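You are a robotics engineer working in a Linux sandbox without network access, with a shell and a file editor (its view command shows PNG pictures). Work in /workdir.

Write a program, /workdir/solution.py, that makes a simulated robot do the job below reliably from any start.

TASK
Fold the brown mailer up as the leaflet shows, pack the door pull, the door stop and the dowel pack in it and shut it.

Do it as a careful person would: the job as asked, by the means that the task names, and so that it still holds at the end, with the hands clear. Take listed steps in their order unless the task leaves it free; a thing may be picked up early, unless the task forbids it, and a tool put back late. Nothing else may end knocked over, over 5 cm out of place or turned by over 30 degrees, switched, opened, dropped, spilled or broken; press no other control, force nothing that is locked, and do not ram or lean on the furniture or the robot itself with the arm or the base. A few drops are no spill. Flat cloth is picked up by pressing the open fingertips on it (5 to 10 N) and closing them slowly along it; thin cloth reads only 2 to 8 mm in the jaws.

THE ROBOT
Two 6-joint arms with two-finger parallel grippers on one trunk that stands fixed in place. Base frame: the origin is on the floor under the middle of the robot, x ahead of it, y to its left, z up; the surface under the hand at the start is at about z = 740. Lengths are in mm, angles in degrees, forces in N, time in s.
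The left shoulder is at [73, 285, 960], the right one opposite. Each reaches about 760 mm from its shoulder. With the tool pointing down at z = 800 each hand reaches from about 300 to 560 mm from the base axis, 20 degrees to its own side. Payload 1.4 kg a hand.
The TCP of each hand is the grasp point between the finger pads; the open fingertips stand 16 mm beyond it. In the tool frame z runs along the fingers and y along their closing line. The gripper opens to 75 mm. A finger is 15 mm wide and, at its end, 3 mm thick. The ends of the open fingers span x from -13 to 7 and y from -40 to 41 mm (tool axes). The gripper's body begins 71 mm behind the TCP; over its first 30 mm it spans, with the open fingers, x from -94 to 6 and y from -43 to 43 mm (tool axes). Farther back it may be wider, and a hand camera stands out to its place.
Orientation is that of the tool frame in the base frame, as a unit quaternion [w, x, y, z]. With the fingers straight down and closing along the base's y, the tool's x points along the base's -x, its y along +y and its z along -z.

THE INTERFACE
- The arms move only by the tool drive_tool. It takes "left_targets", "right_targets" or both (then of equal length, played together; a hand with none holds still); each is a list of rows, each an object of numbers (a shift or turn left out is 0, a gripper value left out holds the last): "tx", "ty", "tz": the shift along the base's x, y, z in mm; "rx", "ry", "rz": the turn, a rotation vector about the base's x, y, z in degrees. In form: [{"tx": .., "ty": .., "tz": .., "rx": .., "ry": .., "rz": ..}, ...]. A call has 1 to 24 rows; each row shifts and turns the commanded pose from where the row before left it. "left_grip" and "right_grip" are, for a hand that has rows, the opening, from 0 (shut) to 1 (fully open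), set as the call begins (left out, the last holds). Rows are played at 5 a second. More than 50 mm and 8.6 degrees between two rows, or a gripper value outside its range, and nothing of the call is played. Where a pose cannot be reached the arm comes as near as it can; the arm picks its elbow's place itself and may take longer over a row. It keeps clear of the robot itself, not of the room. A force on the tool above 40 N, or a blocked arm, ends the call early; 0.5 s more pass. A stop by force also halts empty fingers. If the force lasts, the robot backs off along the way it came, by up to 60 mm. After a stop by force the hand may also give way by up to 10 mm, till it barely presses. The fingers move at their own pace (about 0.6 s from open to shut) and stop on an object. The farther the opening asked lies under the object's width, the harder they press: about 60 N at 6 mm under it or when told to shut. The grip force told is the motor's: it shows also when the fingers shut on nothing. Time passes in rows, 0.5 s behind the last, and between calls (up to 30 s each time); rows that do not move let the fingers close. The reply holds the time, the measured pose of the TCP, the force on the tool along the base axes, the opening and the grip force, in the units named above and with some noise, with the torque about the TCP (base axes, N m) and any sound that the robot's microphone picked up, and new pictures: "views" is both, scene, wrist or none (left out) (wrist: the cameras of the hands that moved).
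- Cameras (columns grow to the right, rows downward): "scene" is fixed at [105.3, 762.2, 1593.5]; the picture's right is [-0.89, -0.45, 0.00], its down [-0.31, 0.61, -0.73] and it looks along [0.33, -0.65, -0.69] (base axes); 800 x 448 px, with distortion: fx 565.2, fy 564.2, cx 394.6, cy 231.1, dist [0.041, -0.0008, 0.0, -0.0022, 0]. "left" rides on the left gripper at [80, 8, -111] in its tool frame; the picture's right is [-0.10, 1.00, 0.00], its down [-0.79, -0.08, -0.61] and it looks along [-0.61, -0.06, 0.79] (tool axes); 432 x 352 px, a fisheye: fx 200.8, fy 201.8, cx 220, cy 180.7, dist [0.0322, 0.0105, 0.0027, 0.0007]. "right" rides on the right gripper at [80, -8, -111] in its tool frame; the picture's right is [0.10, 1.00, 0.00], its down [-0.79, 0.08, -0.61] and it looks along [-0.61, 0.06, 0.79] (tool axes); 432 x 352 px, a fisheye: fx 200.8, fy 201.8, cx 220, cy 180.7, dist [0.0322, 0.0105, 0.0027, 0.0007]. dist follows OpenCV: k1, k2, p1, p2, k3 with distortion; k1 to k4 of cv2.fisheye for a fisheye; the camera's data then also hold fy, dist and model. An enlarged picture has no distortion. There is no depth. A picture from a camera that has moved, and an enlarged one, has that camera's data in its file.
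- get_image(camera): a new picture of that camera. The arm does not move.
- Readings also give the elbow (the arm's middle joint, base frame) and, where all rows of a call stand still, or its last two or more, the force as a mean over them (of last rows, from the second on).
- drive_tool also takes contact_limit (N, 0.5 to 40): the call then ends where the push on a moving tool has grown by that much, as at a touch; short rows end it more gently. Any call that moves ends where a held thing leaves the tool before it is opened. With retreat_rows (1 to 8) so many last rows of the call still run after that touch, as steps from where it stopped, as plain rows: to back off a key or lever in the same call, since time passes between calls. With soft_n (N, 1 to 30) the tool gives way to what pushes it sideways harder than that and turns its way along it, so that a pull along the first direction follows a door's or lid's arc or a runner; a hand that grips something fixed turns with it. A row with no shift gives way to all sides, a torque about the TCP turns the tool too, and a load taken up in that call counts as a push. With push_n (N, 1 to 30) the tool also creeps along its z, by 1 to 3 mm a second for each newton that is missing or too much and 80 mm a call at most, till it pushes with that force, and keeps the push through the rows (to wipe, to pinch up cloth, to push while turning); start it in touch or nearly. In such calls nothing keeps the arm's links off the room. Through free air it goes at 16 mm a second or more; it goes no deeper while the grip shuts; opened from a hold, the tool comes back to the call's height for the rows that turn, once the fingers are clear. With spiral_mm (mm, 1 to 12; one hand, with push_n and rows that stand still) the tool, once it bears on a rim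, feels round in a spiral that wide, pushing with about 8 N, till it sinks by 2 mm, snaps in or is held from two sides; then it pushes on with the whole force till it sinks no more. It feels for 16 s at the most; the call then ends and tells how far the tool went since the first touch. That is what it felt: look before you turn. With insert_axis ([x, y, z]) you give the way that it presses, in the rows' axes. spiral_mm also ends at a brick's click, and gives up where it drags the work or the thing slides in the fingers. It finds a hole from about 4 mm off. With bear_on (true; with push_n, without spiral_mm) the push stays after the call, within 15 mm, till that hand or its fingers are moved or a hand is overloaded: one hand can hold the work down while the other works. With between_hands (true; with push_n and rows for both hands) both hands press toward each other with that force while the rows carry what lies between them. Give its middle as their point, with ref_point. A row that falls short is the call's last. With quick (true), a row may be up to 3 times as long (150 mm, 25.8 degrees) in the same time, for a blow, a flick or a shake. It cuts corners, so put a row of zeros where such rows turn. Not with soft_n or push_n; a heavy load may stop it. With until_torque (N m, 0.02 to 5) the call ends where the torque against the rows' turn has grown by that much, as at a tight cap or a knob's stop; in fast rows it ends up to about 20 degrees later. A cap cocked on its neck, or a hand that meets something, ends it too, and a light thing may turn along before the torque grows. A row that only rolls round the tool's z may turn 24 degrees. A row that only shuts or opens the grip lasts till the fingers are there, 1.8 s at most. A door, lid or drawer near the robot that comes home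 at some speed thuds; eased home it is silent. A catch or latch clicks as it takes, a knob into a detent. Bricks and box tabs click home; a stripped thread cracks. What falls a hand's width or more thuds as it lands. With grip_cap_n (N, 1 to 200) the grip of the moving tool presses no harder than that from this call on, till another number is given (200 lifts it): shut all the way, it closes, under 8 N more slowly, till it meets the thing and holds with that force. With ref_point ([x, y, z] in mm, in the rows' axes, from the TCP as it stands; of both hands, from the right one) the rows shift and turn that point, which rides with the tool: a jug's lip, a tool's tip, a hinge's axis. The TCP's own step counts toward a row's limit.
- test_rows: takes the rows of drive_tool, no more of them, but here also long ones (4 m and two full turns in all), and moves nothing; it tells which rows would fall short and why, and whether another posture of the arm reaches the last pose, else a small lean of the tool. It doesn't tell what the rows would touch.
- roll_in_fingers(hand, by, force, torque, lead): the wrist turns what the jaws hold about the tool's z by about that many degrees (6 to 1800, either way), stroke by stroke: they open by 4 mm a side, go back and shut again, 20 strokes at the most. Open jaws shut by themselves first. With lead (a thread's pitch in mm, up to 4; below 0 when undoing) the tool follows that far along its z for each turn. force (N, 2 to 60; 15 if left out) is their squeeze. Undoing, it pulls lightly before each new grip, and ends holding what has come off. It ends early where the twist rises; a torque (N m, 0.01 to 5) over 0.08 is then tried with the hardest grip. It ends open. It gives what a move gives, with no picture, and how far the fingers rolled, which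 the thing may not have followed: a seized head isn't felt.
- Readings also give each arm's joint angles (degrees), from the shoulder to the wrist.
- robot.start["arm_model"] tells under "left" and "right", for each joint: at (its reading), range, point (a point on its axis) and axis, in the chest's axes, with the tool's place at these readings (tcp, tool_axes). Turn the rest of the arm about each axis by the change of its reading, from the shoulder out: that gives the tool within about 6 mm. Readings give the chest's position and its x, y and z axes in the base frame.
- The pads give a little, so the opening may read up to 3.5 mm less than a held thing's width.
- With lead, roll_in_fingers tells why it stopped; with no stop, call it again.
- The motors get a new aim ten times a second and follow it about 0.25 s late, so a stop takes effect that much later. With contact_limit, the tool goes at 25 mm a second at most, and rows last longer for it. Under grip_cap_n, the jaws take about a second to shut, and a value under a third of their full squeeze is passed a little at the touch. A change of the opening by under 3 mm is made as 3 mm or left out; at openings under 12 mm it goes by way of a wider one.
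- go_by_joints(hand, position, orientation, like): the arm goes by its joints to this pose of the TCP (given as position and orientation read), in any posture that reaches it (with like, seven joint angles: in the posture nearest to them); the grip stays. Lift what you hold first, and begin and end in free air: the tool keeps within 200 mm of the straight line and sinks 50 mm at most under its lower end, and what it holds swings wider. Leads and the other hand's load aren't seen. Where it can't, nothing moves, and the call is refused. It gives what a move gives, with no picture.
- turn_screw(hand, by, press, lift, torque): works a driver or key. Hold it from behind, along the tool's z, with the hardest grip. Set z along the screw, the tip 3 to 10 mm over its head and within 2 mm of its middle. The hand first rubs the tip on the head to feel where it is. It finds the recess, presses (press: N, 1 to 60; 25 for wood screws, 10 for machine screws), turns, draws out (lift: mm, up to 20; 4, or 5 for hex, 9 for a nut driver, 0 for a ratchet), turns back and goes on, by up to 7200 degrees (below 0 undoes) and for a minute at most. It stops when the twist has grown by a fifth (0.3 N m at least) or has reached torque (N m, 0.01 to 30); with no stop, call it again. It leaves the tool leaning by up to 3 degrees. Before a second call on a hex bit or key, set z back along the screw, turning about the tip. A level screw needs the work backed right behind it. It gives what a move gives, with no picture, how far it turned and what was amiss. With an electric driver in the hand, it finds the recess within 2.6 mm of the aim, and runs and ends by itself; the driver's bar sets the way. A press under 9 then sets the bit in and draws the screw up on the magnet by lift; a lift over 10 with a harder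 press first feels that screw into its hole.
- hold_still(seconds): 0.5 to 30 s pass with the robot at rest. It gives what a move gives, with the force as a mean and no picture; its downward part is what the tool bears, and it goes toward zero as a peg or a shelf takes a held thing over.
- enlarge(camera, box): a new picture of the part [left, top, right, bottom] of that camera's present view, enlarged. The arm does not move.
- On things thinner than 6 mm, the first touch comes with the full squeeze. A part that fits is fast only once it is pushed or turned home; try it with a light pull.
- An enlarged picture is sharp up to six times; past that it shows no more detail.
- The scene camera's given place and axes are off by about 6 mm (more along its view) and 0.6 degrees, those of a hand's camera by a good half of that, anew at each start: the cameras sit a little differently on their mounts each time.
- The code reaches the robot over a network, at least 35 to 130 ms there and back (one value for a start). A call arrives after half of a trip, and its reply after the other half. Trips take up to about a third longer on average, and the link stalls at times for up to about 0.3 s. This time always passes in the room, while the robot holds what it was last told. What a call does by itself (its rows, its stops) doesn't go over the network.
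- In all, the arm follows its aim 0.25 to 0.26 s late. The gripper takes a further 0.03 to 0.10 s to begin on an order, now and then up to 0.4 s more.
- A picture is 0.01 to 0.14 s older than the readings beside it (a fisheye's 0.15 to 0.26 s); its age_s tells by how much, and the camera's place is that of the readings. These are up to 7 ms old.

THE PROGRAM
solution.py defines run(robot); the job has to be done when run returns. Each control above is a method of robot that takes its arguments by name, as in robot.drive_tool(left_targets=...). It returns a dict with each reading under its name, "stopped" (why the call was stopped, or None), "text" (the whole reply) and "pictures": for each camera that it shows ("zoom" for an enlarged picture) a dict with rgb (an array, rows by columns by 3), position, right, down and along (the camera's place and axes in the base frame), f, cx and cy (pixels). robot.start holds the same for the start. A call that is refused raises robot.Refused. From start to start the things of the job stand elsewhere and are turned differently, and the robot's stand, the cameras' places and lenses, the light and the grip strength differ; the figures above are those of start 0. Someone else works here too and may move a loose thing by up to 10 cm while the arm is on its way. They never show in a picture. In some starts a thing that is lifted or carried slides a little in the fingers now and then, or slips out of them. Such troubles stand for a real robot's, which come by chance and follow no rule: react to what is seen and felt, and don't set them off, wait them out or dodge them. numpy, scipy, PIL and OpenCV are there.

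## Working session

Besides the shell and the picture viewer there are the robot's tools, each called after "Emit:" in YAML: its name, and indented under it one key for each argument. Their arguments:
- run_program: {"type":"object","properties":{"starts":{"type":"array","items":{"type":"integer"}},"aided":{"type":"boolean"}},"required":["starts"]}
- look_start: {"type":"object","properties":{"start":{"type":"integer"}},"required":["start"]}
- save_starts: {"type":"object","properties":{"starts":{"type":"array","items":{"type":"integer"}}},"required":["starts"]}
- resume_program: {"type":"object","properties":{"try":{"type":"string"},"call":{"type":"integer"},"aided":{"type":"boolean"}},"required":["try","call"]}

Start 0 reads:
t: 0.0
left_position: [269.9, 23.8, 952.9]
left_orientation: [-0.001, 0.007, 1.0, 0.007]
left_wrist_force: [-0.9, -0.2, 0.1]
left_wrist_torque: [0.0, -0.01, -0.02]
left_finger_gap: 75.0
left_gripper_force: 0.1
left_joint angles: [47.7, 23.7, 0.0, 82.0, 75.0, 90.4, 46.9]
left_elbow: [144.8, 207.0, 1202.0]
right_position: [314.4, -237.2, 1017.0]
right_orientation: [0.001, -0.004, 1.0, 0.005]
right_wrist_force: [-0.2, -0.7, -0.2]
right_wrist_torque: [0.02, 0.01, -0.01]
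right_finger_gap: 75.0
right_gripper_force: 0.0
right_joint angles: [11.6, 7.5, 0.0, 88.1, 84.2, 89.4, 11.2]
right_elbow: [113.0, -289.0, 1222.0]
chest position: [-0.0, -0.0, 959.9]
chest axes: [[1.0, -0.0004, 0.0], [0.0004, 1.0, 0.0], [0.0, 0.0, 1.0]]
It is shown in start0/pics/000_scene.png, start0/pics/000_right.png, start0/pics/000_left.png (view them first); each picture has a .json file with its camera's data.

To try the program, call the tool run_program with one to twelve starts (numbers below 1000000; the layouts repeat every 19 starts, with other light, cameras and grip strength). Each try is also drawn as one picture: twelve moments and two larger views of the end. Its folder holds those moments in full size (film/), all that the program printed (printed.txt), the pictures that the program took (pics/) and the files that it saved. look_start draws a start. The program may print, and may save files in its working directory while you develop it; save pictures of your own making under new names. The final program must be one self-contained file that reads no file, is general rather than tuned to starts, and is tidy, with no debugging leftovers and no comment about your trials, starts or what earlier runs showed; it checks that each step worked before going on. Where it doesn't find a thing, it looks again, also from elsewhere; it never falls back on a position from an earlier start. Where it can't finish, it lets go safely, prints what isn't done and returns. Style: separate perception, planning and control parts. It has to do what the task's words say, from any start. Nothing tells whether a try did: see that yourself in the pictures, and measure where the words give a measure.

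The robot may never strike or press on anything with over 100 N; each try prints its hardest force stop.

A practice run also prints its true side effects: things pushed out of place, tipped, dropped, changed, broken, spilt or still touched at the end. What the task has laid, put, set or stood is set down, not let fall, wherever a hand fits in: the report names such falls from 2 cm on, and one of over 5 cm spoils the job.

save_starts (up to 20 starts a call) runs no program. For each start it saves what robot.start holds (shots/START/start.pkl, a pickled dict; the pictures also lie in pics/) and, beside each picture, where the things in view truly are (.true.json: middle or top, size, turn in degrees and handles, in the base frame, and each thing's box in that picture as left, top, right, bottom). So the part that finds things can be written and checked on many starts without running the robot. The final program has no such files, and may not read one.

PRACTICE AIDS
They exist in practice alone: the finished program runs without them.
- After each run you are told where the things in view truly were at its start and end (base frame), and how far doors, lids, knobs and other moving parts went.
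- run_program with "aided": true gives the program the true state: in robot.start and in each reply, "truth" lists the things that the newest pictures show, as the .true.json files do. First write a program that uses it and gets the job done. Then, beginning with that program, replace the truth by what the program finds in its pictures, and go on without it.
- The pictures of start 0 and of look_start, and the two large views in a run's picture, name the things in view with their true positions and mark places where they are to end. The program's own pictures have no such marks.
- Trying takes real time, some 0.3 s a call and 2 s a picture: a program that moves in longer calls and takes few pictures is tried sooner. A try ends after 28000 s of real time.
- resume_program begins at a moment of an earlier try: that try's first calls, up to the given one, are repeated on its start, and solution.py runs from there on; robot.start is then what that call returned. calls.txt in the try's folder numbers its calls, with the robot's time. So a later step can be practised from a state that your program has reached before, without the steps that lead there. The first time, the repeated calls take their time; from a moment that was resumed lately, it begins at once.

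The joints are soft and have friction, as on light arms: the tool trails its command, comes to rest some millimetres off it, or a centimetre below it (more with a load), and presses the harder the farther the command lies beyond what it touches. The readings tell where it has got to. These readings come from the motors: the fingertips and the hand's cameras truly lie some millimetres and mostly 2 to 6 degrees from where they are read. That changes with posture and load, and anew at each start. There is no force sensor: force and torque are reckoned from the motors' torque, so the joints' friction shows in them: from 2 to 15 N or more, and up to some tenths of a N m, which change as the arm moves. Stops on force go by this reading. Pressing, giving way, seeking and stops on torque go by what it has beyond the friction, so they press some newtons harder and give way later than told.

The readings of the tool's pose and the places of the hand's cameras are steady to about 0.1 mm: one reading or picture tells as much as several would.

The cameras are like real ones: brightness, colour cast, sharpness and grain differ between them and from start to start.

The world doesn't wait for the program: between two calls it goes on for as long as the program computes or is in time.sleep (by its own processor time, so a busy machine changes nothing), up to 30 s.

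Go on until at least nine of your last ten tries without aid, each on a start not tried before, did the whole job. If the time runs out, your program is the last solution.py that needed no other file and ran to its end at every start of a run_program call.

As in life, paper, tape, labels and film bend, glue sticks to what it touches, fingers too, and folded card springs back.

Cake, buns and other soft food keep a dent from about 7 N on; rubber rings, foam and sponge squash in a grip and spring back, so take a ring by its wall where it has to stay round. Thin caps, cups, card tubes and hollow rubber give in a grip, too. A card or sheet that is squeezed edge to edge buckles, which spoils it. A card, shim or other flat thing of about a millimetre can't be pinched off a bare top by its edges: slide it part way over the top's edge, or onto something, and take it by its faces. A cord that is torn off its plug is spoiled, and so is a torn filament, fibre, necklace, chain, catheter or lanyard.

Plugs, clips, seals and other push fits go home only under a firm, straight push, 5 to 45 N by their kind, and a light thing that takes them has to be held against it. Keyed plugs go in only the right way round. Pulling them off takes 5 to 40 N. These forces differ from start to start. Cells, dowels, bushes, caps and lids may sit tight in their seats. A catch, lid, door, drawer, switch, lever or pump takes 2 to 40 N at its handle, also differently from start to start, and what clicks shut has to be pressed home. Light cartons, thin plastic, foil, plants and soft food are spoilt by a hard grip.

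```bash
cd /workdir; ls -laR . | head -50; nproc; free -g; python3 -V; cat start0/pics/*.json
```

```text
.:
total 16
drwxr-xr-x  4 agent agent 4096 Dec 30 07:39 .
drwxr-xr-x 22 root  root  4096 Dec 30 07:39 ..
drwxr-xr-x  2 agent agent 4096 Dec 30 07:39 pics
drwxr-xr-x  3 agent agent 4096 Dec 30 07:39 start0

./pics:
total 8
drwxr-xr-x 2 agent agent 4096 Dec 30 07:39 .
drwxr-xr-x 4 agent agent 4096 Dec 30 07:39 ..

./start0:
total 12
drwxr-xr-x 3 agent agent 4096 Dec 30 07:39 .
drwxr-xr-x 4 agent agent 4096 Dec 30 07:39 ..
drwxr-xr-x 2 agent agent 4096 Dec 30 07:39 pics

./start0/pics:
total 1024
drwxr-xr-x 2 agent agent   4096 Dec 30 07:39 .
drwxr-xr-x 3 agent agent   4096 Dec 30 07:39 ..
-rw-r--r-- 1 agent agent    271 Jan  1  1970 000_left.json
-rw-r--r-- 1 agent agent 238147 Jan  1  1970 000_left.png
-rw-r--r-- 1 agent agent    272 Jan  1  1970 000_right.json
-rw-r--r-- 1 agent agent 203714 Jan  1  1970 000_right.png
-rw-r--r-- 1 agent agent    272 Jan  1  1970 000_scene.json
-rw-r--r-- 1 agent agent 578959 Jan  1  1970 000_scene.png
2
               total        used        free      shared  buff/cache   available
Mem:               3           0           3           0           0           3
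Swap:              0           0           0
Python 3.13.15
{"position": [189.4, 31.6, 1063.8], "right": [0.1112, 0.9938, 0.0132], "down": [0.7875, -0.0962, 0.6088], "along": [0.6063, -0.0573, -0.7932], "f": 200.8, "cx": 220.0, "cy": 180.7, "fy": 201.8, "dist": [0.0322, 0.0105, 0.0027, 0.0007], "model": "fisheye", "age_s": 0.222}{"position": [234.3, -247.4, 1127.7], "right": [-0.1037, 0.9946, 0.0102], "down": [0.7862, 0.0758, 0.6134], "along": [0.6092, 0.0717, -0.7897], "f": 200.8, "cx": 220.0, "cy": 180.7, "fy": 201.8, "dist": [0.0322, 0.0105, 0.0027, 0.0007], "model": "fisheye", "age_s": 0.237}{"position": [105.3, 762.2, 1593.5], "right": [-0.8934, -0.4493, 0.0], "down": [-0.3086, 0.6135, -0.7269], "along": [0.3266, -0.6494, -0.6868], "f": 565.2, "cx": 394.6, "cy": 231.1, "fy": 564.2, "dist": [0.041, -0.0008, 0.0, -0.0022, 0], "model": "radial", "age_s": 0.046}
```

View /workdir/start0/pics/000_scene.png

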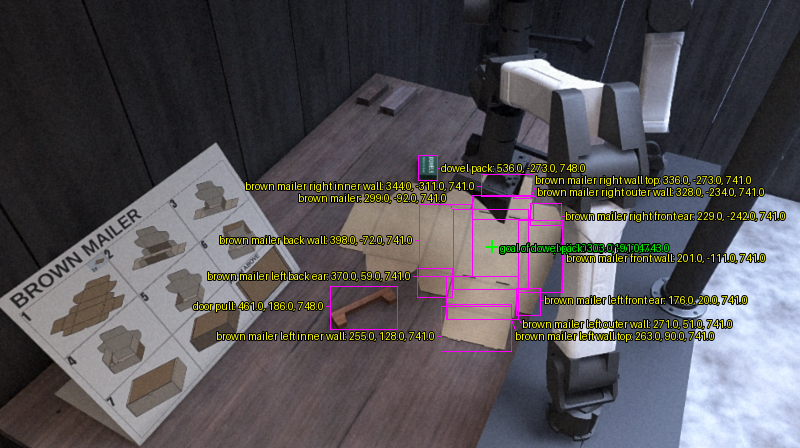

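View /workdir/start0/pics/000_right.png

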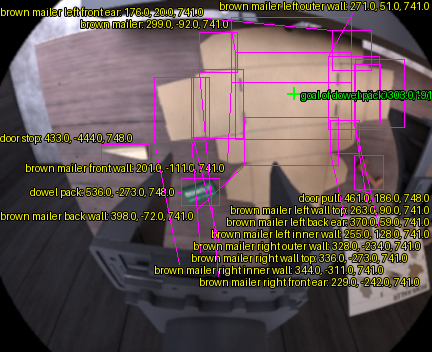

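View /workdir/start0/pics/000_left.png

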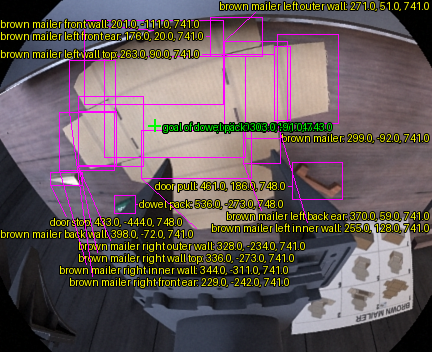

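Emit:
save_starts:
  starts: [0,1,2,3,4,5,6,7,8,9,10,11,12,13,14,15,16,17,18]

```text
shots/0: start.pkl, pics/000_scene.true.json, pics/000_right.true.json, pics/000_left.true.json
shots/1: start.pkl, pics/000_scene.true.json, pics/000_right.true.json, pics/000_left.true.json
shots/2: start.pkl, pics/000_scene.true.json, pics/000_right.true.json, pics/000_left.true.json
shots/3: start.pkl, pics/000_scene.true.json, pics/000_right.true.json, pics/000_left.true.json
shots/4: start.pkl, pics/000_scene.true.json, pics/000_right.true.json, pics/000_left.true.json
shots/5: start.pkl, pics/000_scene.true.json, pics/000_right.true.json, pics/000_left.true.json
shots/6: start.pkl, pics/000_scene.true.json, pics/000_right.true.json, pics/000_left.true.json
shots/7: start.pkl, pics/000_scene.true.json, pics/000_right.true.json, pics/000_left.true.json
shots/8: start.pkl, pics/000_scene.true.json, pics/000_right.true.json, pics/000_left.true.json
shots/9: start.pkl, pics/000_scene.true.json, pics/000_right.true.json, pics/000_left.true.json
shots/10: start.pkl, pics/000_scene.true.json, pics/000_right.true.json, pics/000_left.true.json
shots/11: start.pkl, pics/000_scene.true.json, pics/000_right.true.json, pics/000_left.true.json
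shots/12: start.pkl, pics/000_scene.true.json, pics/000_right.true.json, pics/000_left.true.json
shots/13: start.pkl, pics/000_scene.true.json, pics/000_right.true.json, pics/000_left.true.json
shots/14: start.pkl, pics/000_scene.true.json, pics/000_right.true.json, pics/000_left.true.json
shots/15: start.pkl, pics/000_scene.true.json, pics/000_right.true.json, pics/000_left.true.json
shots/16: start.pkl, pics/000_scene.true.json, pics/000_right.true.json, pics/000_left.true.json
shots/17: start.pkl, pics/000_scene.true.json, pics/000_right.true.json, pics/000_left.true.json
shots/18: start.pkl, pics/000_scene.true.json, pics/000_right.true.json, pics/000_left.true.json
```

```bash
cd /workdir; python3 -c "import cv2, scipy, numpy, PIL; print(cv2.__version__, scipy.__version__, numpy.__version__)"; pip list 2>/dev/null
```

```text
4.12.0 1.16.1 2.3.5
```

```bash
cd /workdir; ls -R shots/0; cat shots/0/pics/000_scene.true.json; echo; python3 -c "
import pickle
d=pickle.load(open('shots/0/start.pkl','rb'))
for k,v in d.items():
    if k=='pictures':
        for c,p in v.items(): print(c,{a:(b.shape if hasattr(b,'shape') else b) for a,b in p.items()})
    else: print(k,':',v)
"
```

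```text
shots/0:
pics
start.pkl

shots/0/pics:
000_left.json
000_left.png
000_left.true.json
000_right.json
000_right.png
000_right.true.json
000_scene.json
000_scene.png
000_scene.true.json
{"time_s": 0.0, "things": [{"name": "brown mailer", "centre": [299.0, -92.0, 741.0], "size": [216.0, 128.0, 3.0], "yaw": -79.0, "tilt": 0, "foot_top_z": [740.0, 743.0], "box": [453, 209, 528, 289]}, {"name": "door pull", "centre": [461.0, 186.0, 748.0], "size": [130.0, 34.0, 16.0], "yaw": -121.0, "tilt": 0, "foot_top_z": [740.0, 756.0], "box": [330, 286, 397, 329]}, {"name": "brown mailer inside", "top": [303.0, -91.0, 743.0], "size": [172.0, 101.0], "yaw": -79.0}, {"name": "door stop", "centre": [433.0, -444.0, 748.0], "size": [110.0, 30.0, 17.0], "yaw": -87.0, "tilt": 0, "foot_top_z": [740.0, 757.0]}, {"name": "dowel pack", "centre": [536.0, -273.0, 748.0], "size": [80.0, 45.0, 16.0], "yaw": 114.0, "tilt": 0, "foot_top_z": [740.0, 756.0], "box": [418, 155, 437, 180]}, {"name": "brown mailer left outer wall", "centre": [271.0, 51.0, 741.0], "moves": "turns", "axis": [0.98, 0.2, 0.0], "pivot": [278.0, 15.0, 741.0], "now": 0.0, "shut_open": [90.0, 0.0], "box": [446, 276, 518, 319]}, {"name": "brown mailer left wall top", "centre": [263.0, 90.0, 741.0], "moves": "turns", "axis": [0.98, 0.2, 0.0], "pivot": [264.0, 86.0, 741.0], "now": 0.0, "shut_open": [90.0, 0.0], "box": [447, 304, 511, 319]}, {"name": "brown mailer left front ear", "centre": [176.0, 20.0, 741.0], "handles": [[175.0, 43.0, 741.0]], "moves": "turns", "axis": [0.98, 0.2, 0.0], "pivot": [179.0, -9.0, 741.0], "now": -0.0, "shut_open": [90.0, 0.0], "box": [516, 288, 540, 315]}, {"name": "brown mailer left back ear", "centre": [370.0, 59.0, 741.0], "handles": [[362.0, 81.0, 741.0]], "moves": "turns", "axis": [0.98, 0.2, 0.0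], "pivot": [378.0, 31.0, 741.0], "now": 0.0, "shut_open": [90.0, 0.0], "box": [417, 268, 452, 297]}, {"name": "brown mailer left inner wall", "centre": [255.0, 128.0, 741.0], "handles": [[250.0, 156.0, 741.0]], "moves": "turns", "axis": [0.98, 0.2, 0.0], "pivot": [262.0, 93.0, 741.0], "now": 0.0, "shut_open": [90.0, 0.0], "box": [441, 306, 511, 351]}, {"name": "brown mailer front wall", "centre": [201.0, -111.0, 741.0], "moves": "turns", "axis": [-0.2, 0.98, 0.0], "pivot": [237.0, -104.0, 741.0], "now": 0.0, "shut_open": [90.0, 0.0], "box": [518, 220, 562, 292]}, {"name": "brown mailer back wall", "centre": [398.0, -72.0, 741.0], "moves": "turns", "axis": [0.2, -0.98, 0.0], "pivot": [362.0, -79.0, 741.0], "now": -0.0, "shut_open": [90.0, 0.0], "box": [419, 204, 472, 276]}, {"name": "brown mailer right outer wall", "centre": [328.0, -234.0, 741.0], "moves": "turns", "axis": [-0.98, -0.2, 0.0], "pivot": [321.0, -198.0, 741.0], "now": -0.0, "shut_open": [90.0, 0.0], "box": [472, 195, 533, 219]}, {"name": "brown mailer right wall top", "centre": [336.0, -273.0, 741.0], "moves": "turns", "axis": [-0.98, -0.2, 0.0], "pivot": [335.0, -269.0, 741.0], "now": 0.0, "shut_open": [90.0, 0.0], "box": [513, 195, 531, 198]}, {"name": "brown mailer right inner wall", "centre": [344.0, -311.0, 741.0], "handles": [[349.0, -339.0, 741.0]], "moves": "turns", "axis": [-0.98, -0.2, 0.0], "pivot": [336.0, -276.0, 741.0], "now": 0.0, "shut_open": [90.0, 0.0], "box": [481, 174, 533, 196]}, {"name": "brown mailer right front ear", "centre": [229.0, -242.0, 741.0], "handles": [[237.0, -264.0, 741.0]], "moves": "turns", "axis": [-0.98, -0.2, 0.0], "pivot": [221.0, -214.0, 741.0], "now": -0.0, "shut_open": [90.0, 0.0], "box": [530, 203, 561, 225]}]}
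stopped : None
text : t: 0.0
left_position: [269.9, 23.8, 952.9]
left_orientation: [-0.001, 0.007, 1.0, 0.007]
left_wrist_force: [-0.9, -0.2, 0.1]
left_wrist_torque: [0.0, -0.01, -0.02]
left_finger_gap: 75.0
left_gripper_force: 0.1
left_joint angles: [47.7, 23.7, 0.0, 82.0, 75.0, 90.4, 46.9]
left_elbow: [144.8, 207.0, 1202.0]
right_position: [314.4, -237.2, 1017.0]
right_orientation: [0.001, -0.004, 1.0, 0.005]
right_wrist_force: [-0.2, -0.7, -0.2]
right_wrist_torque: [0.02, 0.01, -0.01]
right_finger_gap: 75.0
right_gripper_force: 0.0
right_joint angles: [11.6, 7.5, 0.0, 88.1, 84.2, 89.4, 11.2]
right_elbow: [113.0, -289.0, 1222.0]
chest position: [-0.0, -0.0, 959.9]
chest axes: [[1.0, -0.0004, 0.0], [0.0004, 1.0, 0.0], [0.0, 0.0, 1.0]]
t : 0.0
left_position : [269.9, 23.8, 952.9]
left_orientation : [-0.001, 0.007, 1.0, 0.007]
left_wrist_force : [-0.9, -0.2, 0.1]
left_wrist_torque : [0.0, -0.01, -0.02]
left_finger_gap : 75.0
left_gripper_force : 0.1
left_joint angles : [47.7, 23.7, 0.0, 82.0, 75.0, 90.4, 46.9]
left_elbow : [144.8, 207.0, 1202.0]
right_position : [314.4, -237.2, 1017.0]
right_orientation : [0.001, -0.004, 1.0, 0.005]
right_wrist_force : [-0.2, -0.7, -0.2]
right_wrist_torque : [0.02, 0.01, -0.01]
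right_finger_gap : 75.0
right_gripper_force : 0.0
right_joint angles : [11.6, 7.5, 0.0, 88.1, 84.2, 89.4, 11.2]
right_elbow : [113.0, -289.0, 1222.0]
chest position : [-0.0, -0.0, 959.9]
chest axes : [[1.0, -0.0004, 0.0], [0.0004, 1.0, 0.0], [0.0, 0.0, 1.0]]
scene {'position': (3,), 'right': (3,), 'down': (3,), 'along': (3,), 'f': 565.2, 'cx': 394.6, 'cy': 231.1, 'fy': 564.2, 'dist': (5,), 'model': 'radial', 'age_s': 0.046, 'rgb': (448, 800, 3)}
right {'position': (3,), 'right': (3,), 'down': (3,), 'along': (3,), 'f': 200.8, 'cx': 220.0, 'cy': 180.7, 'fy': 201.8, 'dist': (4,), 'model': 'fisheye', 'age_s': 0.237, 'rgb': (352, 432, 3)}
left {'position': (3,), 'right': (3,), 'down': (3,), 'along': (3,), 'f': 200.8, 'cx': 220.0, 'cy': 180.7, 'fy': 201.8, 'dist': (4,), 'model': 'fisheye', 'age_s': 0.222, 'rgb': (352, 432, 3)}
arm_model : {'left': {'at': [47.68, 23.69, 0.0, 82.01, 74.96, 90.45, 46.95], 'range': [[-148.0, 173.0], [-88.0, 118.0], [0.0, 0.0], [2.0, 175.0], [-88.0, 88.0], [2.0, 178.0], [-118.0, 118.0]], 'point': [[60.0, 300.0, -40.9], [73.4, 285.2, 0.0], [73.4, 285.2, 0.0], [144.9, 206.8, 241.8], [314.6, 20.4, 233.2], [340.6, -8.2, 158.8], [313.9, 21.5, 123.9]], 'axis': [[0.0, 0.0, -1.0], [0.7394, 0.6732, 0.0], [0.0, 0.0, 0.0], [0.7394, 0.6732, 0.0], [0.7394, 0.6732, 0.0], [0.6732, -0.7394, -0.0116], [0.0021, -0.0138, 0.9999]], 'slides': [False, False, False, False, False, False, False], 'tcp': [269.7, 23.9, -7.0], 'tool_axes': [[-0.9999, 0.0129, 0.0023], [0.0129, 0.9998, 0.0138], [-0.0021, 0.0138, -0.9999]]}, 'right': {'at': [11.61, 7.51, 0.0, 88.13, 84.17, 89.41, 11.2], 'range': [[-148.0, 173.0], [-88.0, 118.0], [0.0, 0.0], [2.0, 175.0], [-88.0, 88.0], [2.0, 178.0], [-118.0, 118.0]], 'point': [[60.0, -300.0, -40.9], [79.6, -295.9, 0.0], [79.6, -295.9, 0.0], [113.4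, -289.0, 261.7], [358.0, -238.7, 297.4], [396.9, -230.8, 223.5], [358.3, -238.3, 188.1]], 'axis': [[0.0, 0.0, 1.0], [-0.2013, 0.9795, 0.0], [0.0, 0.0, 0.0], [-0.2013, 0.9795, 0.0], [-0.2013, 0.9795, 0.0], [-0.9795, -0.2013, -0.0032], [0.001, 0.0108, -0.9999]], 'slides': [False, False, False, False, False, False, False], 'tcp': [314.4, -237.2, 57.0], 'tool_axes': [[-1.0, -0.0073, -0.0011], [-0.0073, 0.9999, 0.0108], [0.001, 0.0108, -0.9999]]}}
```

```bash
cd /workdir; mkdir -p tmp; cat > mont.py <<'E'
import sys,cv2,numpy as np
def mont(files,cols,out,scale=1.0,labels=None):
    ims=[cv2.imread(f) if isinstance(f,str) else f for f in files]
    ims=[cv2.resize(i,None,fx=scale,fy=scale,interpolation=cv2.INTER_AREA if scale<1 else cv2.INTER_CUBIC) for i in ims]
    h=max(i.shape[0] for i in ims);w=max(i.shape[1] for i in ims)
    rows=(len(ims)+cols-1)//cols
    M=np.zeros((rows*h,cols*w,3),np.uint8)
    for k,i in enumerate(ims):
        r,c=divmod(k,cols);M[r*h:r*h+i.shape[0],c*w:c*w+i.shape[1]]=i
        t=labels[k] if labels else (files[k].split('/')[-1] if isinstance(files[k],str) else str(k))
        cv2.putText(M,str(t),(c*w+4,r*h+14),cv2.FONT_HERSHEY_SIMPLEX,0.5,(0,255,255),1)
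    cv2.imwrite(out,M)
if __name__=='__main__':
    mont(sys.argv[4:],int(sys.argv[1]),sys.argv[3],float(sys.argv[2]))
E
python3 -c "
from mont import mont
mont([f'shots/{i}/pics/000_scene.png' for i in range(0,6)],2,'tmp/a.png',1.0,list(range(6)))
mont([f'shots/{i}/pics/000_scene.png' for i in range(6,19)],3,'tmp/b.png',0.75,list(range(6,19)))
"
```

```text
(no output)
```

View /workdir/tmp/a.png

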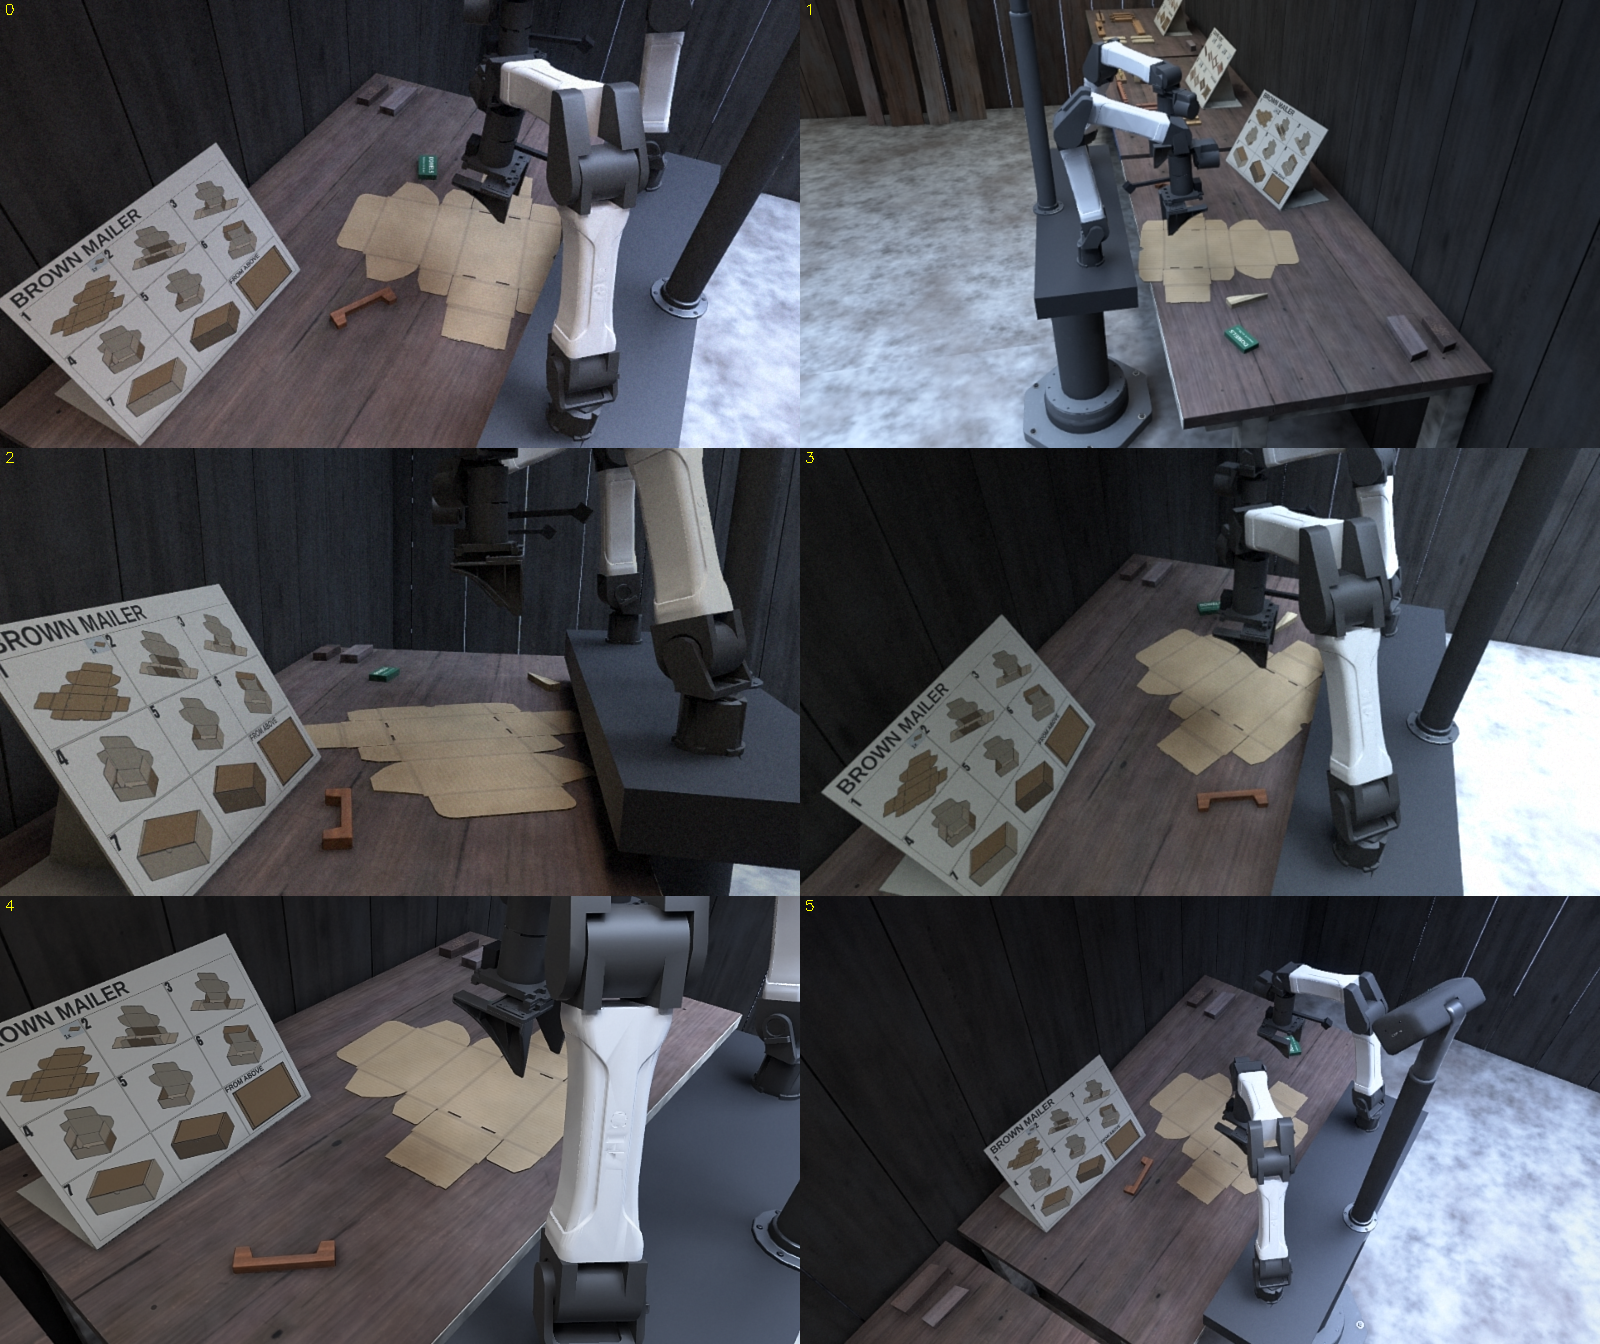

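View /workdir/tmp/b.png

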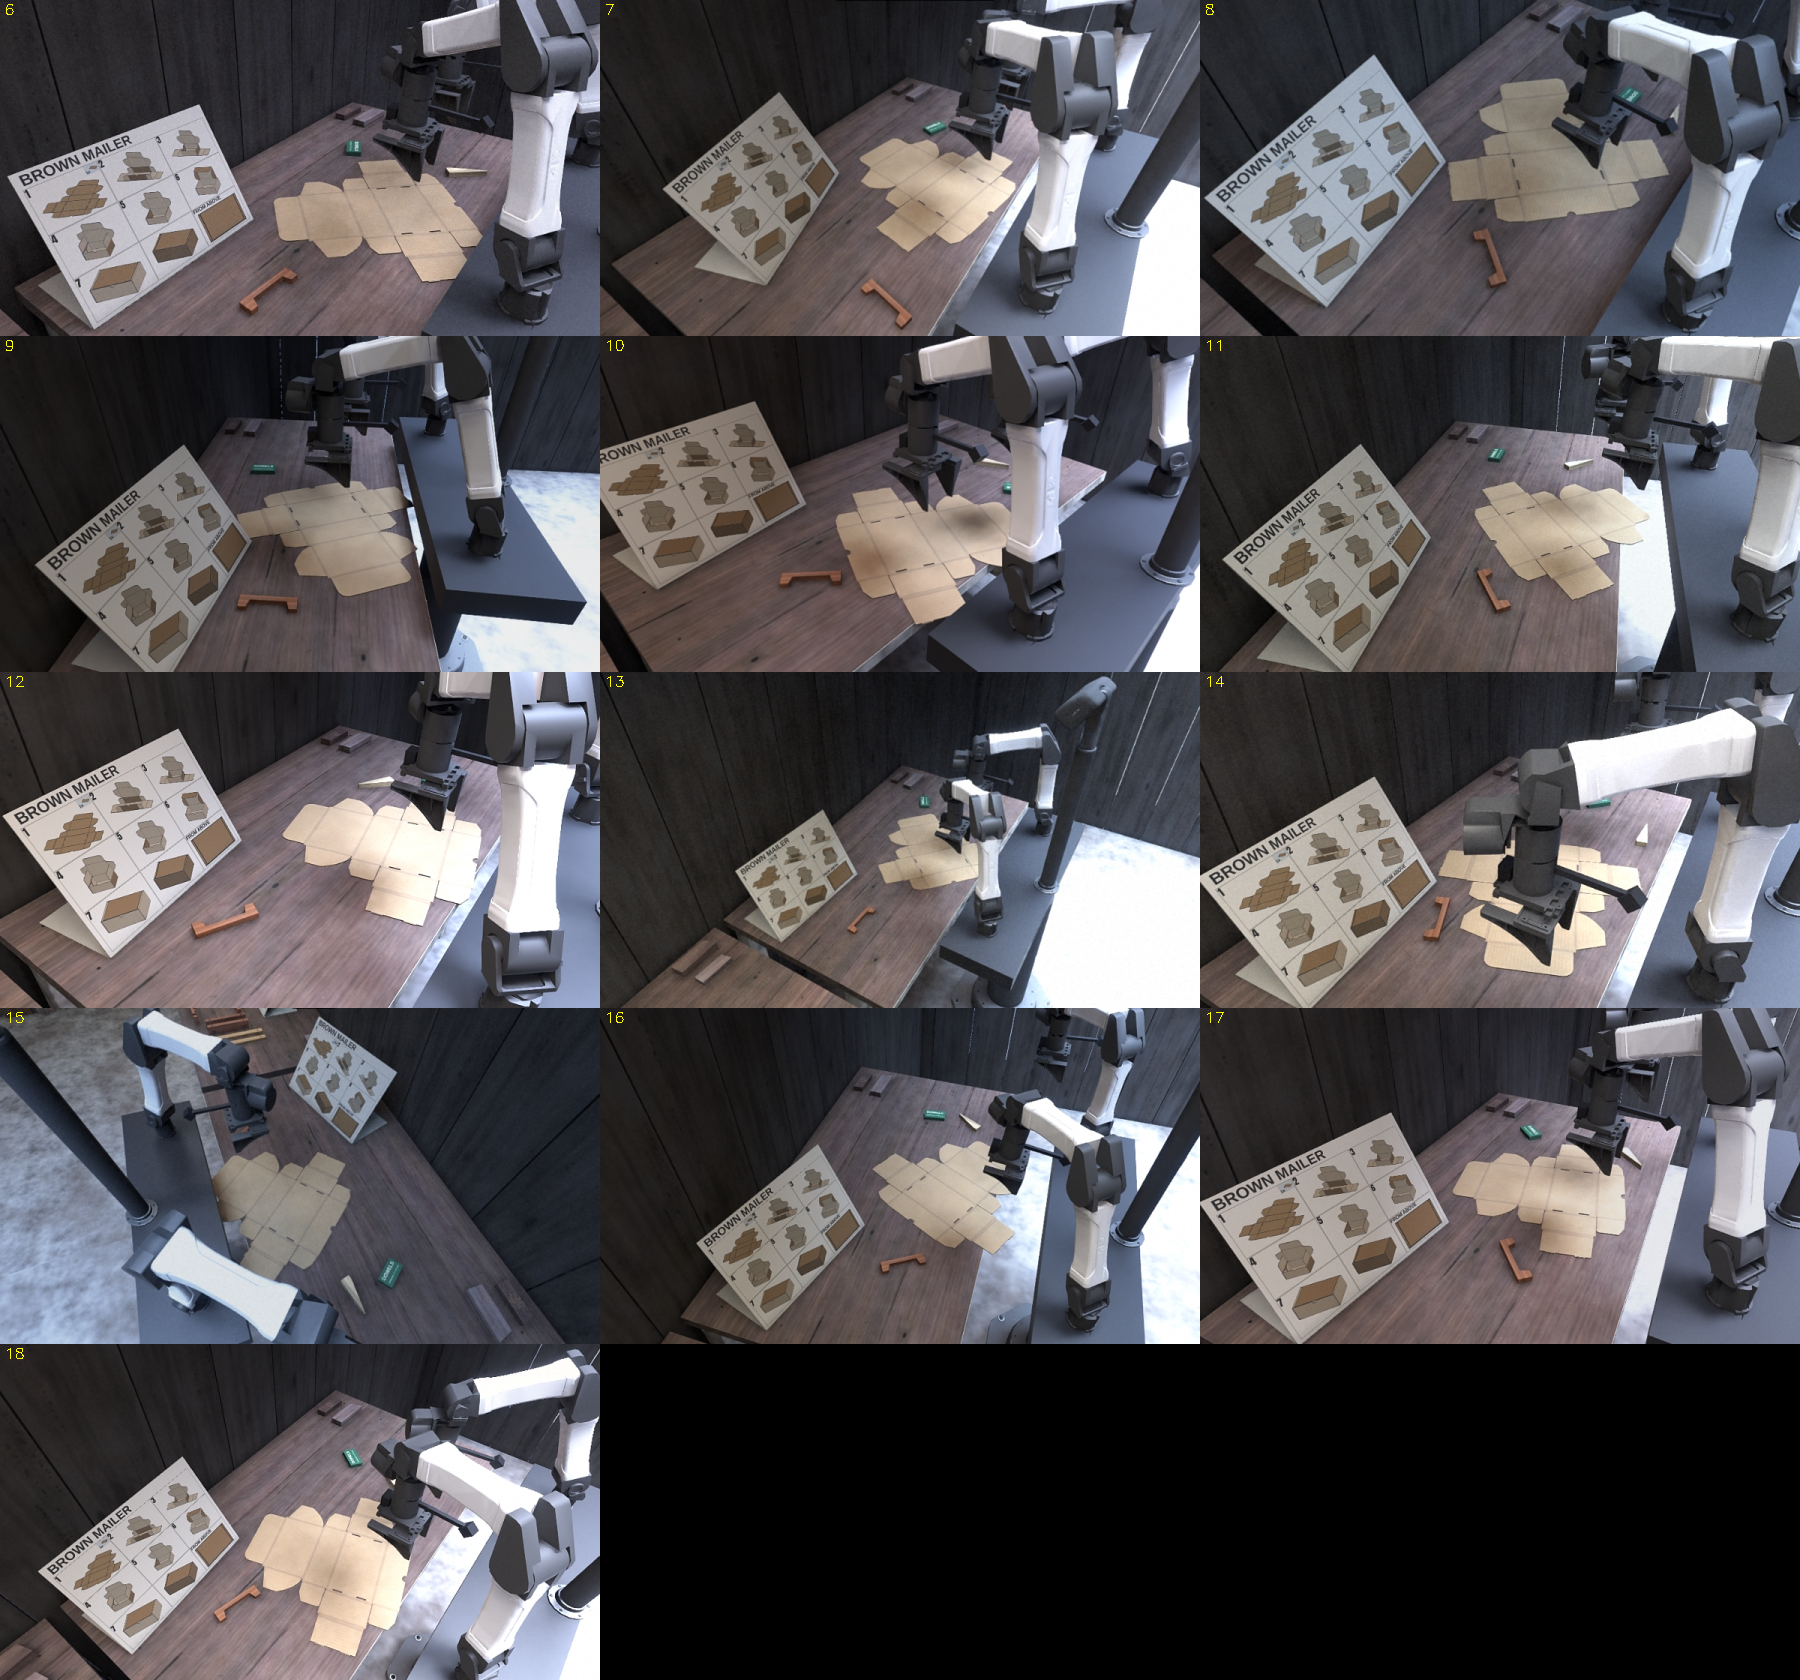

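```bash
cd /workdir; python3 -c "
import json,pickle,numpy as np
for s in range(19):
    T={}
    for c in ['scene','left','right']:
        for t in json.load(open(f'shots/{s}/pics/000_{c}.true.json'))['things']: T[t['name']]=t
    d=pickle.load(open(f'shots/{s}/start.pkl','rb'))
    print(s,'scene',d['pictures']['scene']['position'].round(),d['pictures']['scene']['f'],'chest',d['chest position'],d['chest axes'][0], 'L',d['left_position'],'R',d['right_position'])
    for n in ['brown mailer','door pull','door stop','dowel pack']:
        if n in T: t=T[n];print('    ',n,t['centre'],t['size'],t['yaw'])
    if s in(0,1,2,3): print(list(T))
    for n in ['brown mailer front wall','brown mailer back wall']:
        if n in T: t=T[n];print('    ',n,t['centre'],t['pivot'])
"
```

```text
0 scene [ 105.  762. 1594.] 565.2 chest [-0.0, -0.0, 959.9] [1.0, -0.0004, 0.0] L [269.9, 23.8, 952.9] R [314.4, -237.2, 1017.0]
     brown mailer [299.0, -92.0, 741.0] [216.0, 128.0, 3.0] -79.0
     door pull [461.0, 186.0, 748.0] [130.0, 34.0, 16.0] -121.0
     door stop [433.0, -444.0, 748.0] [110.0, 30.0, 17.0] -87.0
     dowel pack [536.0, -273.0, 748.0] [80.0, 45.0, 16.0] 114.0
['brown mailer', 'door pull', 'brown mailer inside', 'door stop', 'dowel pack', 'brown mailer left outer wall', 'brown mailer left wall top', 'brown mailer left front ear', 'brown mailer left back ear', 'brown mailer left inner wall', 'brown mailer front wall', 'brown mailer back wall', 'brown mailer right outer wall', 'brown mailer right wall top', 'brown mailer right inner wall', 'brown mailer right front ear']
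     brown mailer front wall [201.0, -111.0, 741.0] [237.0, -104.0, 741.0]
     brown mailer back wall [398.0, -72.0, 741.0] [362.0, -79.0, 741.0]
1 scene [   61. -1614.  1742.] 610.6 chest [-0.1, -0.0, 960.1] [1.0, 0.0, 0.0] L [272.2, 17.0, 986.1] R [259.2, -296.8, 949.1]
     brown mailer [341.0, -116.0, 741.0] [216.0, 128.0, 3.0] -99.0
     door pull [368.0, 265.0, 748.0] [130.0, 34.0, 16.0] -38.0
     door stop [454.0, -393.0, 748.0] [110.0, 30.0, 17.0] 13.0
     dowel pack [397.0, -544.0, 748.0] [80.0, 45.0, 16.0] 112.0
['brown mailer', 'door pull', 'brown mailer inside', 'door stop', 'dowel pack', 'brown mailer right wall top', 'brown mailer right inner wall', 'brown mailer right outer wall', 'brown mailer right front ear', 'brown mailer left front ear', 'brown mailer left outer wall', 'brown mailer right back ear', 'brown mailer left wall top', 'brown mailer front wall', 'brown mailer left inner wall', 'brown mailer left back ear']
     brown mailer front wall [243.0, -99.0, 741.0] [278.0, -105.0, 741.0]
2 scene [ 258.  986. 1093.] 610.6 chest [-0.0, -0.0, 960.0] [1.0, -0.0004, 0.0] L [269.0, 54.0, 980.2] R [304.7, -251.6, 951.3]
     brown mailer [381.0, -34.0, 741.0] [216.0, 128.0, 3.0] 21.0
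     door pull [468.0, 334.0, 748.0] [130.0, 34.0, 16.0] 106.0
     door stop [218.0, -373.0, 748.0] [110.0, 30.0, 17.0] -53.0
     dowel pack [570.0, -373.0, 748.0] [80.0, 45.0, 16.0] -101.0
['brown mailer', 'door pull', 'brown mailer inside', 'door stop', 'dowel pack', 'brown mailer left front ear', 'brown mailer left back ear', 'brown mailer back wall', 'brown mailer left lid wing', 'brown mailer lid', 'brown mailer front wall', 'brown mailer left outer wall', 'brown mailer left wall top', 'brown mailer left inner wall', 'brown mailer tuck flap', 'brown mailer right back ear']
     brown mailer front wall [418.0, -128.0, 741.0] [404.0, -94.0, 741.0]
     brown mailer back wall [344.0, 60.0, 741.0] [358.0, 25.0, 741.0]
3 scene [ 150.  752. 1508.] 494.5 chest [0.1, 0.1, 960.1] [1.0, -0.0004, 0.0] L [271.7, -9.2, 954.3] R [356.3, -382.1, 951.9]
     brown mailer [302.0, -102.0, 741.0] [216.0, 128.0, 3.0] -114.0
     door pull [272.0, 197.0, 748.0] [130.0, 34.0, 16.0] -156.0
     door stop [296.0, -415.0, 748.0] [110.0, 30.0, 17.0] 79.0
     dowel pack [514.0, -435.0, 748.0] [80.0, 45.0, 16.0] -150.0
['brown mailer', 'door pull', 'brown mailer inside', 'door stop', 'dowel pack', 'brown mailer left front ear', 'brown mailer front wall', 'brown mailer left outer wall', 'brown mailer right lid wing', 'brown mailer right back ear', 'brown mailer left wall top', 'brown mailer right inner wall', 'brown mailer left inner wall', 'brown mailer right wall top', 'brown mailer left back ear', 'brown mailer back wall']
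     brown mailer front wall [210.0, -61.0, 741.0] [243.0, -76.0, 741.0]
     brown mailer back wall [393.0, -144.0, 741.0] [360.0, -128.0, 741.0]
4 scene [ -22.  634. 1387.] 610.6 chest [0.0, -0.1, 960.0] [1.0, -0.0004, 0.0] L [270.3, 39.1, 990.6] R [355.4, -378.2, 950.9]
     brown mailer [429.0, -159.0, 741.0] [216.0, 128.0, 3.0] -87.0
     door pull [433.0, 338.0, 748.0] [130.0, 34.0, 16.0] 47.0
     door stop [463.0, -490.0, 748.0] [110.0, 30.0, 17.0] 169.0
     dowel pack [606.0, -395.0, 748.0] [80.0, 45.0, 16.0] 123.0
     brown mailer front wall [329.0, -165.0, 741.0] [365.0, -163.0, 741.0]
     brown mailer back wall [530.0, -154.0, 741.0] [493.0, -156.0, 741.0]
5 scene [-101.  895. 2262.] 610.6 chest [-0.1, -0.1, 959.8] [1.0, -0.0004, 0.0] L [272.6, -4.8, 952.7] R [349.2, -379.7, 950.9]
     brown mailer [363.0, -146.0, 741.0] [216.0, 128.0, 3.0] -98.0
     door pull [560.0, 146.0, 748.0] [130.0, 34.0, 16.0] 98.0
     door stop [473.0, -375.0, 748.0] [110.0, 30.0, 17.0] 4.0
     dowel pack [421.0, -574.0, 748.0] [80.0, 45.0, 16.0] -48.0
     brown mailer front wall [264.0, -132.0, 741.0] [300.0, -137.0, 741.0]
6 scene [  23.  917. 1382.] 610.6 chest [0.2, -0.0, 959.9] [1.0, -0.0004, 0.0] L [304.9, 129.0, 950.8] R [345.0, -190.2, 951.9]
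     brown mailer [382.0, -18.0, 741.0] [216.0, 128.0, 3.0] -46.0
     door pull [469.0, 416.0, 748.0] [130.0, 34.0, 16.0] -95.0
     door stop [324.0, -284.0, 748.0] [110.0, 30.0, 17.0] -139.0
     dowel pack [658.0, -227.0, 748.0] [80.0, 45.0, 16.0] 120.0
     brown mailer front wall [310.0, -88.0, 741.0] [336.0, -62.0, 741.0]
     brown mailer back wall [454.0, 53.0, 741.0] [428.0, 27.0, 741.0]
7 scene [  72.  743. 1453.] 467.3 chest [0.2, -0.0, 960.1] [1.0, -0.0004, 0.0] L [261.7, 73.2, 996.2] R [296.5, -152.6, 1006.3]
     brown mailer [377.0, 8.0, 741.0] [216.0, 128.0, 3.0] -99.0
     door pull [326.0, 421.0, 748.0] [130.0, 34.0, 16.0] 169.0
     door stop [426.0, -435.0, 748.0] [110.0, 30.0, 17.0] 173.0
     dowel pack [592.0, -265.0, 748.0] [80.0, 45.0, 16.0] -109.0
     brown mailer front wall [278.0, 25.0, 741.0] [314.0, 19.0, 741.0]
     brown mailer back wall [476.0, -8.0, 741.0] [440.0, -2.0, 741.0]
8 scene [ 131.  726. 1598.] 610.6 chest [0.1, -0.0, 960.0] [1.0, -0.0004, 0.0] L [305.8, 134.6, 951.9] R [316.0, -105.5, 985.0]
     brown mailer [431.0, 74.0, 741.0] [216.0, 128.0, 3.0] -135.0
     door pull [417.0, 365.0, 748.0] [130.0, 34.0, 16.0] 145.0
     door stop [280.0, -244.0, 748.0] [110.0, 30.0, 17.0] -73.0
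     dowel pack [407.0, -245.0, 748.0] [80.0, 45.0, 16.0] 86.0
     brown mailer front wall [360.0, 145.0, 741.0] [385.0, 119.0, 741.0]
     brown mailer back wall [502.0, 3.0, 741.0] [476.0, 29.0, 741.0]
9 scene [ 380.  961. 1395.] 509.2 chest [-0.0, 0.1, 960.0] [1.0, -0.0004, 0.0] L [355.1, 173.2, 951.7] R [310.4, -116.7, 952.2]
     brown mailer [402.0, 36.0, 741.0] [216.0, 128.0, 3.0] 24.0
     door pull [512.0, 413.0, 748.0] [130.0, 34.0, 16.0] -178.0
     door stop [385.0, -252.0, 748.0] [110.0, 30.0, 17.0] -24.0
     dowel pack [632.0, -178.0, 748.0] [80.0, 45.0, 16.0] -175.0
     brown mailer front wall [443.0, -55.0, 741.0] [428.0, -22.0, 741.0]
     brown mailer back wall [361.0, 128.0, 741.0] [376.0, 95.0, 741.0]
10 scene [-124.  799. 1400.] 578.9 chest [-0.1, 0.0, 960.0] [1.0, 0.0, 0.0] L [326.1, 222.6, 951.8] R [266.9, -53.0, 952.2]
     brown mailer [464.0, 186.0, 741.0] [216.0, 128.0, 3.0] 154.0
     door pull [502.0, 425.0, 748.0] [130.0, 34.0, 16.0] -131.0
     door stop [545.0, -324.0, 748.0] [110.0, 30.0, 17.0] -153.0
     dowel pack [394.0, -235.0, 748.0] [80.0, 45.0, 16.0] 30.0
     brown mailer front wall [508.0, 276.0, 741.0] [492.0, 244.0, 741.0]
     brown mailer back wall [419.0, 96.0, 741.0] [435.0, 129.0, 741.0]
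11 scene [ 356.  847. 1421.] 531.7 chest [0.1, -0.1, 960.0] [1.0, -0.0004, 0.0] L [264.1, 76.9, 1001.7] R [290.2, -161.4, 1000.3]
     brown mailer [489.0, -19.0, 741.0] [216.0, 128.0, 3.0] 130.0
     door pull [545.0, 238.0, 748.0] [130.0, 34.0, 16.0] -53.0
     door stop [419.0, -429.0, 748.0] [110.0, 30.0, 17.0] -135.0
     dowel pack [718.0, -415.0, 748.0] [80.0, 45.0, 16.0] -90.0
     brown mailer back wall [413.0, -85.0, 741.0] [441.0, -61.0, 741.0]
12 scene [  69.  778. 1417.] 610.6 chest [0.1, 0.1, 960.0] [1.0, -0.0004, 0.0] L [272.4, 20.8, 952.8] R [197.1, -516.7, 1013.2]
     brown mailer [359.0, -135.0, 741.0] [216.0, 128.0, 3.0] -77.0
     door pull [564.0, 326.0, 748.0] [130.0, 34.0, 16.0] 63.0
     door stop [588.0, -351.0, 748.0] [110.0, 30.0, 17.0] 61.0
     dowel pack [460.0, -478.0, 748.0] [80.0, 45.0, 16.0] 80.0
     brown mailer front wall [261.0, -157.0, 741.0] [297.0, -149.0, 741.0]
     brown mailer back wall [457.0, -112.0, 741.0] [421.0, -120.0, 741.0]
13 scene [-193. 1288. 2039.] 610.6 chest [-0.0, -0.2, 959.8] [1.0, -0.0004, 0.0] L [266.4, 48.2, 953.5] R [285.8, -171.1, 994.1]
     brown mailer [391.0, -43.0, 741.0] [216.0, 128.0, 3.0] -131.0
     door pull [493.0, 400.0, 748.0] [130.0, 34.0, 16.0] -93.0
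     door stop [296.0, -409.0, 748.0] [110.0, 30.0, 17.0] -58.0
     dowel pack [652.0, -384.0, 748.0] [80.0, 45.0, 16.0] -60.0
     brown mailer front wall [315.0, 23.0, 741.0] [342.0, -1.0, 741.0]
     brown mailer back wall [466.0, -109.0, 741.0] [439.0, -85.0, 741.0]
14 scene [ 141.  867. 1448.] 567.5 chest [0.1, 0.1, 960.1] [1.0, -0.0004, 0.0] L [275.5, 446.1, 984.9] R [278.8, -181.4, 1025.0]
     brown mailer [486.0, 38.0, 741.0] [216.0, 128.0, 3.0] 22.0
     door pull [609.0, 319.0, 748.0] [130.0, 34.0, 16.0] 114.0
     door stop [299.0, -277.0, 748.0] [110.0, 30.0, 17.0] -76.0
     dowel pack [483.0, -398.0, 748.0] [80.0, 45.0, 16.0] -133.0
     brown mailer front wall [523.0, -55.0, 741.0] [510.0, -21.0, 741.0]
     brown mailer back wall [449.0, 132.0, 741.0] [462.0, 98.0, 741.0]
15 scene [ 226. -585. 1710.] 427.2 chest [0.1, -0.1, 960.1] [1.0, -0.0004, 0.0] L [267.5, 59.6, 1007.2] R [214.8, -511.1, 1005.9]
     brown mailer [404.0, -89.0, 741.0] [216.0, 128.0, 3.0] 40.0
     door pull [373.0, 333.0, 748.0] [130.0, 34.0, 16.0] 37.0
     door stop [469.0, -408.0, 748.0] [110.0, 30.0, 17.0] -77.0
     dowel pack [592.0, -385.0, 748.0] [80.0, 45.0, 16.0] 36.0
     brown mailer back wall [340.0, -12.0, 741.0] [363.0, -40.0, 741.0]
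16 scene [ 302.  940. 1876.] 610.6 chest [0.1, 0.0, 960.1] [1.0, -0.0004, 0.0] L [271.0, 35.8, 994.5] R [202.1, -514.0, 1015.4]
     brown mailer [493.0, -71.0, 741.0] [216.0, 128.0, 3.0] 154.0
     door pull [527.0, 212.0, 748.0] [130.0, 34.0, 16.0] -147.0
     door stop [488.0, -489.0, 748.0] [110.0, 30.0, 17.0] -29.0
     dowel pack [620.0, -494.0, 748.0] [80.0, 45.0, 16.0] -170.0
     brown mailer front wall [537.0, 19.0, 741.0] [521.0, -14.0, 741.0]
     brown mailer back wall [449.0, -161.0, 741.0] [465.0, -129.0, 741.0]
17 scene [ 185.  903. 1423.] 565.1 chest [-0.2, 0.1, 959.9] [1.0, -0.0004, 0.0] L [315.0, 104.2, 951.4] R [295.0, -154.8, 1020.0]
     brown mailer [428.0, -50.0, 741.0] [216.0, 128.0, 3.0] -76.0
     door pull [460.0, 273.0, 748.0] [130.0, 34.0, 16.0] -46.0
     door stop [317.0, -288.0, 748.0] [110.0, 30.0, 17.0] 139.0
     dowel pack [668.0, -311.0, 748.0] [80.0, 45.0, 16.0] 138.0
     brown mailer front wall [331.0, -74.0, 741.0] [366.0, -66.0, 741.0]
     brown mailer back wall [526.0, -27.0, 741.0] [490.0, -35.0, 741.0]
18 scene [ 183.  721. 1698.] 509.8 chest [0.1, 0.2, 959.9] [1.0, -0.0004, 0.0] L [287.8, 170.5, 997.7] R [323.2, -78.0, 952.5]
     brown mailer [420.0, 149.0, 741.0] [216.0, 128.0, 3.0] -72.0
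     door pull [609.0, 454.0, 748.0] [130.0, 34.0, 16.0] -103.0
     door stop [536.0, -220.0, 748.0] [110.0, 30.0, 17.0] -23.0
     dowel pack [681.0, -219.0, 748.0] [80.0, 45.0, 16.0] -35.0
     brown mailer front wall [324.0, 118.0, 741.0] [359.0, 129.0, 741.0]
```

```bash
cd /workdir; cat > solution.py <<'E'
import numpy as np, cv2
def run(robot):
    def z(box,name):
        r=robot.enlarge(camera='scene',box=box)
        print(r['text'])
        p=r['pictures']['zoom']; print({k:(v.shape if k=='rgb' else v) for k,v in p.items()})
    z([0,130,330,448],'a')
    z([10,180,180,320],'a')
    z([100,150,270,290],'a')
    z([50,260,220,400],'a')
    z([160,200,330,340],'a')
    z([80,320,250,448],'a')
    z([300,230,600,400],'a')
    import json
    for t in robot.start.get('truth',[]): print(t)
E
```

```text
(no output)
```

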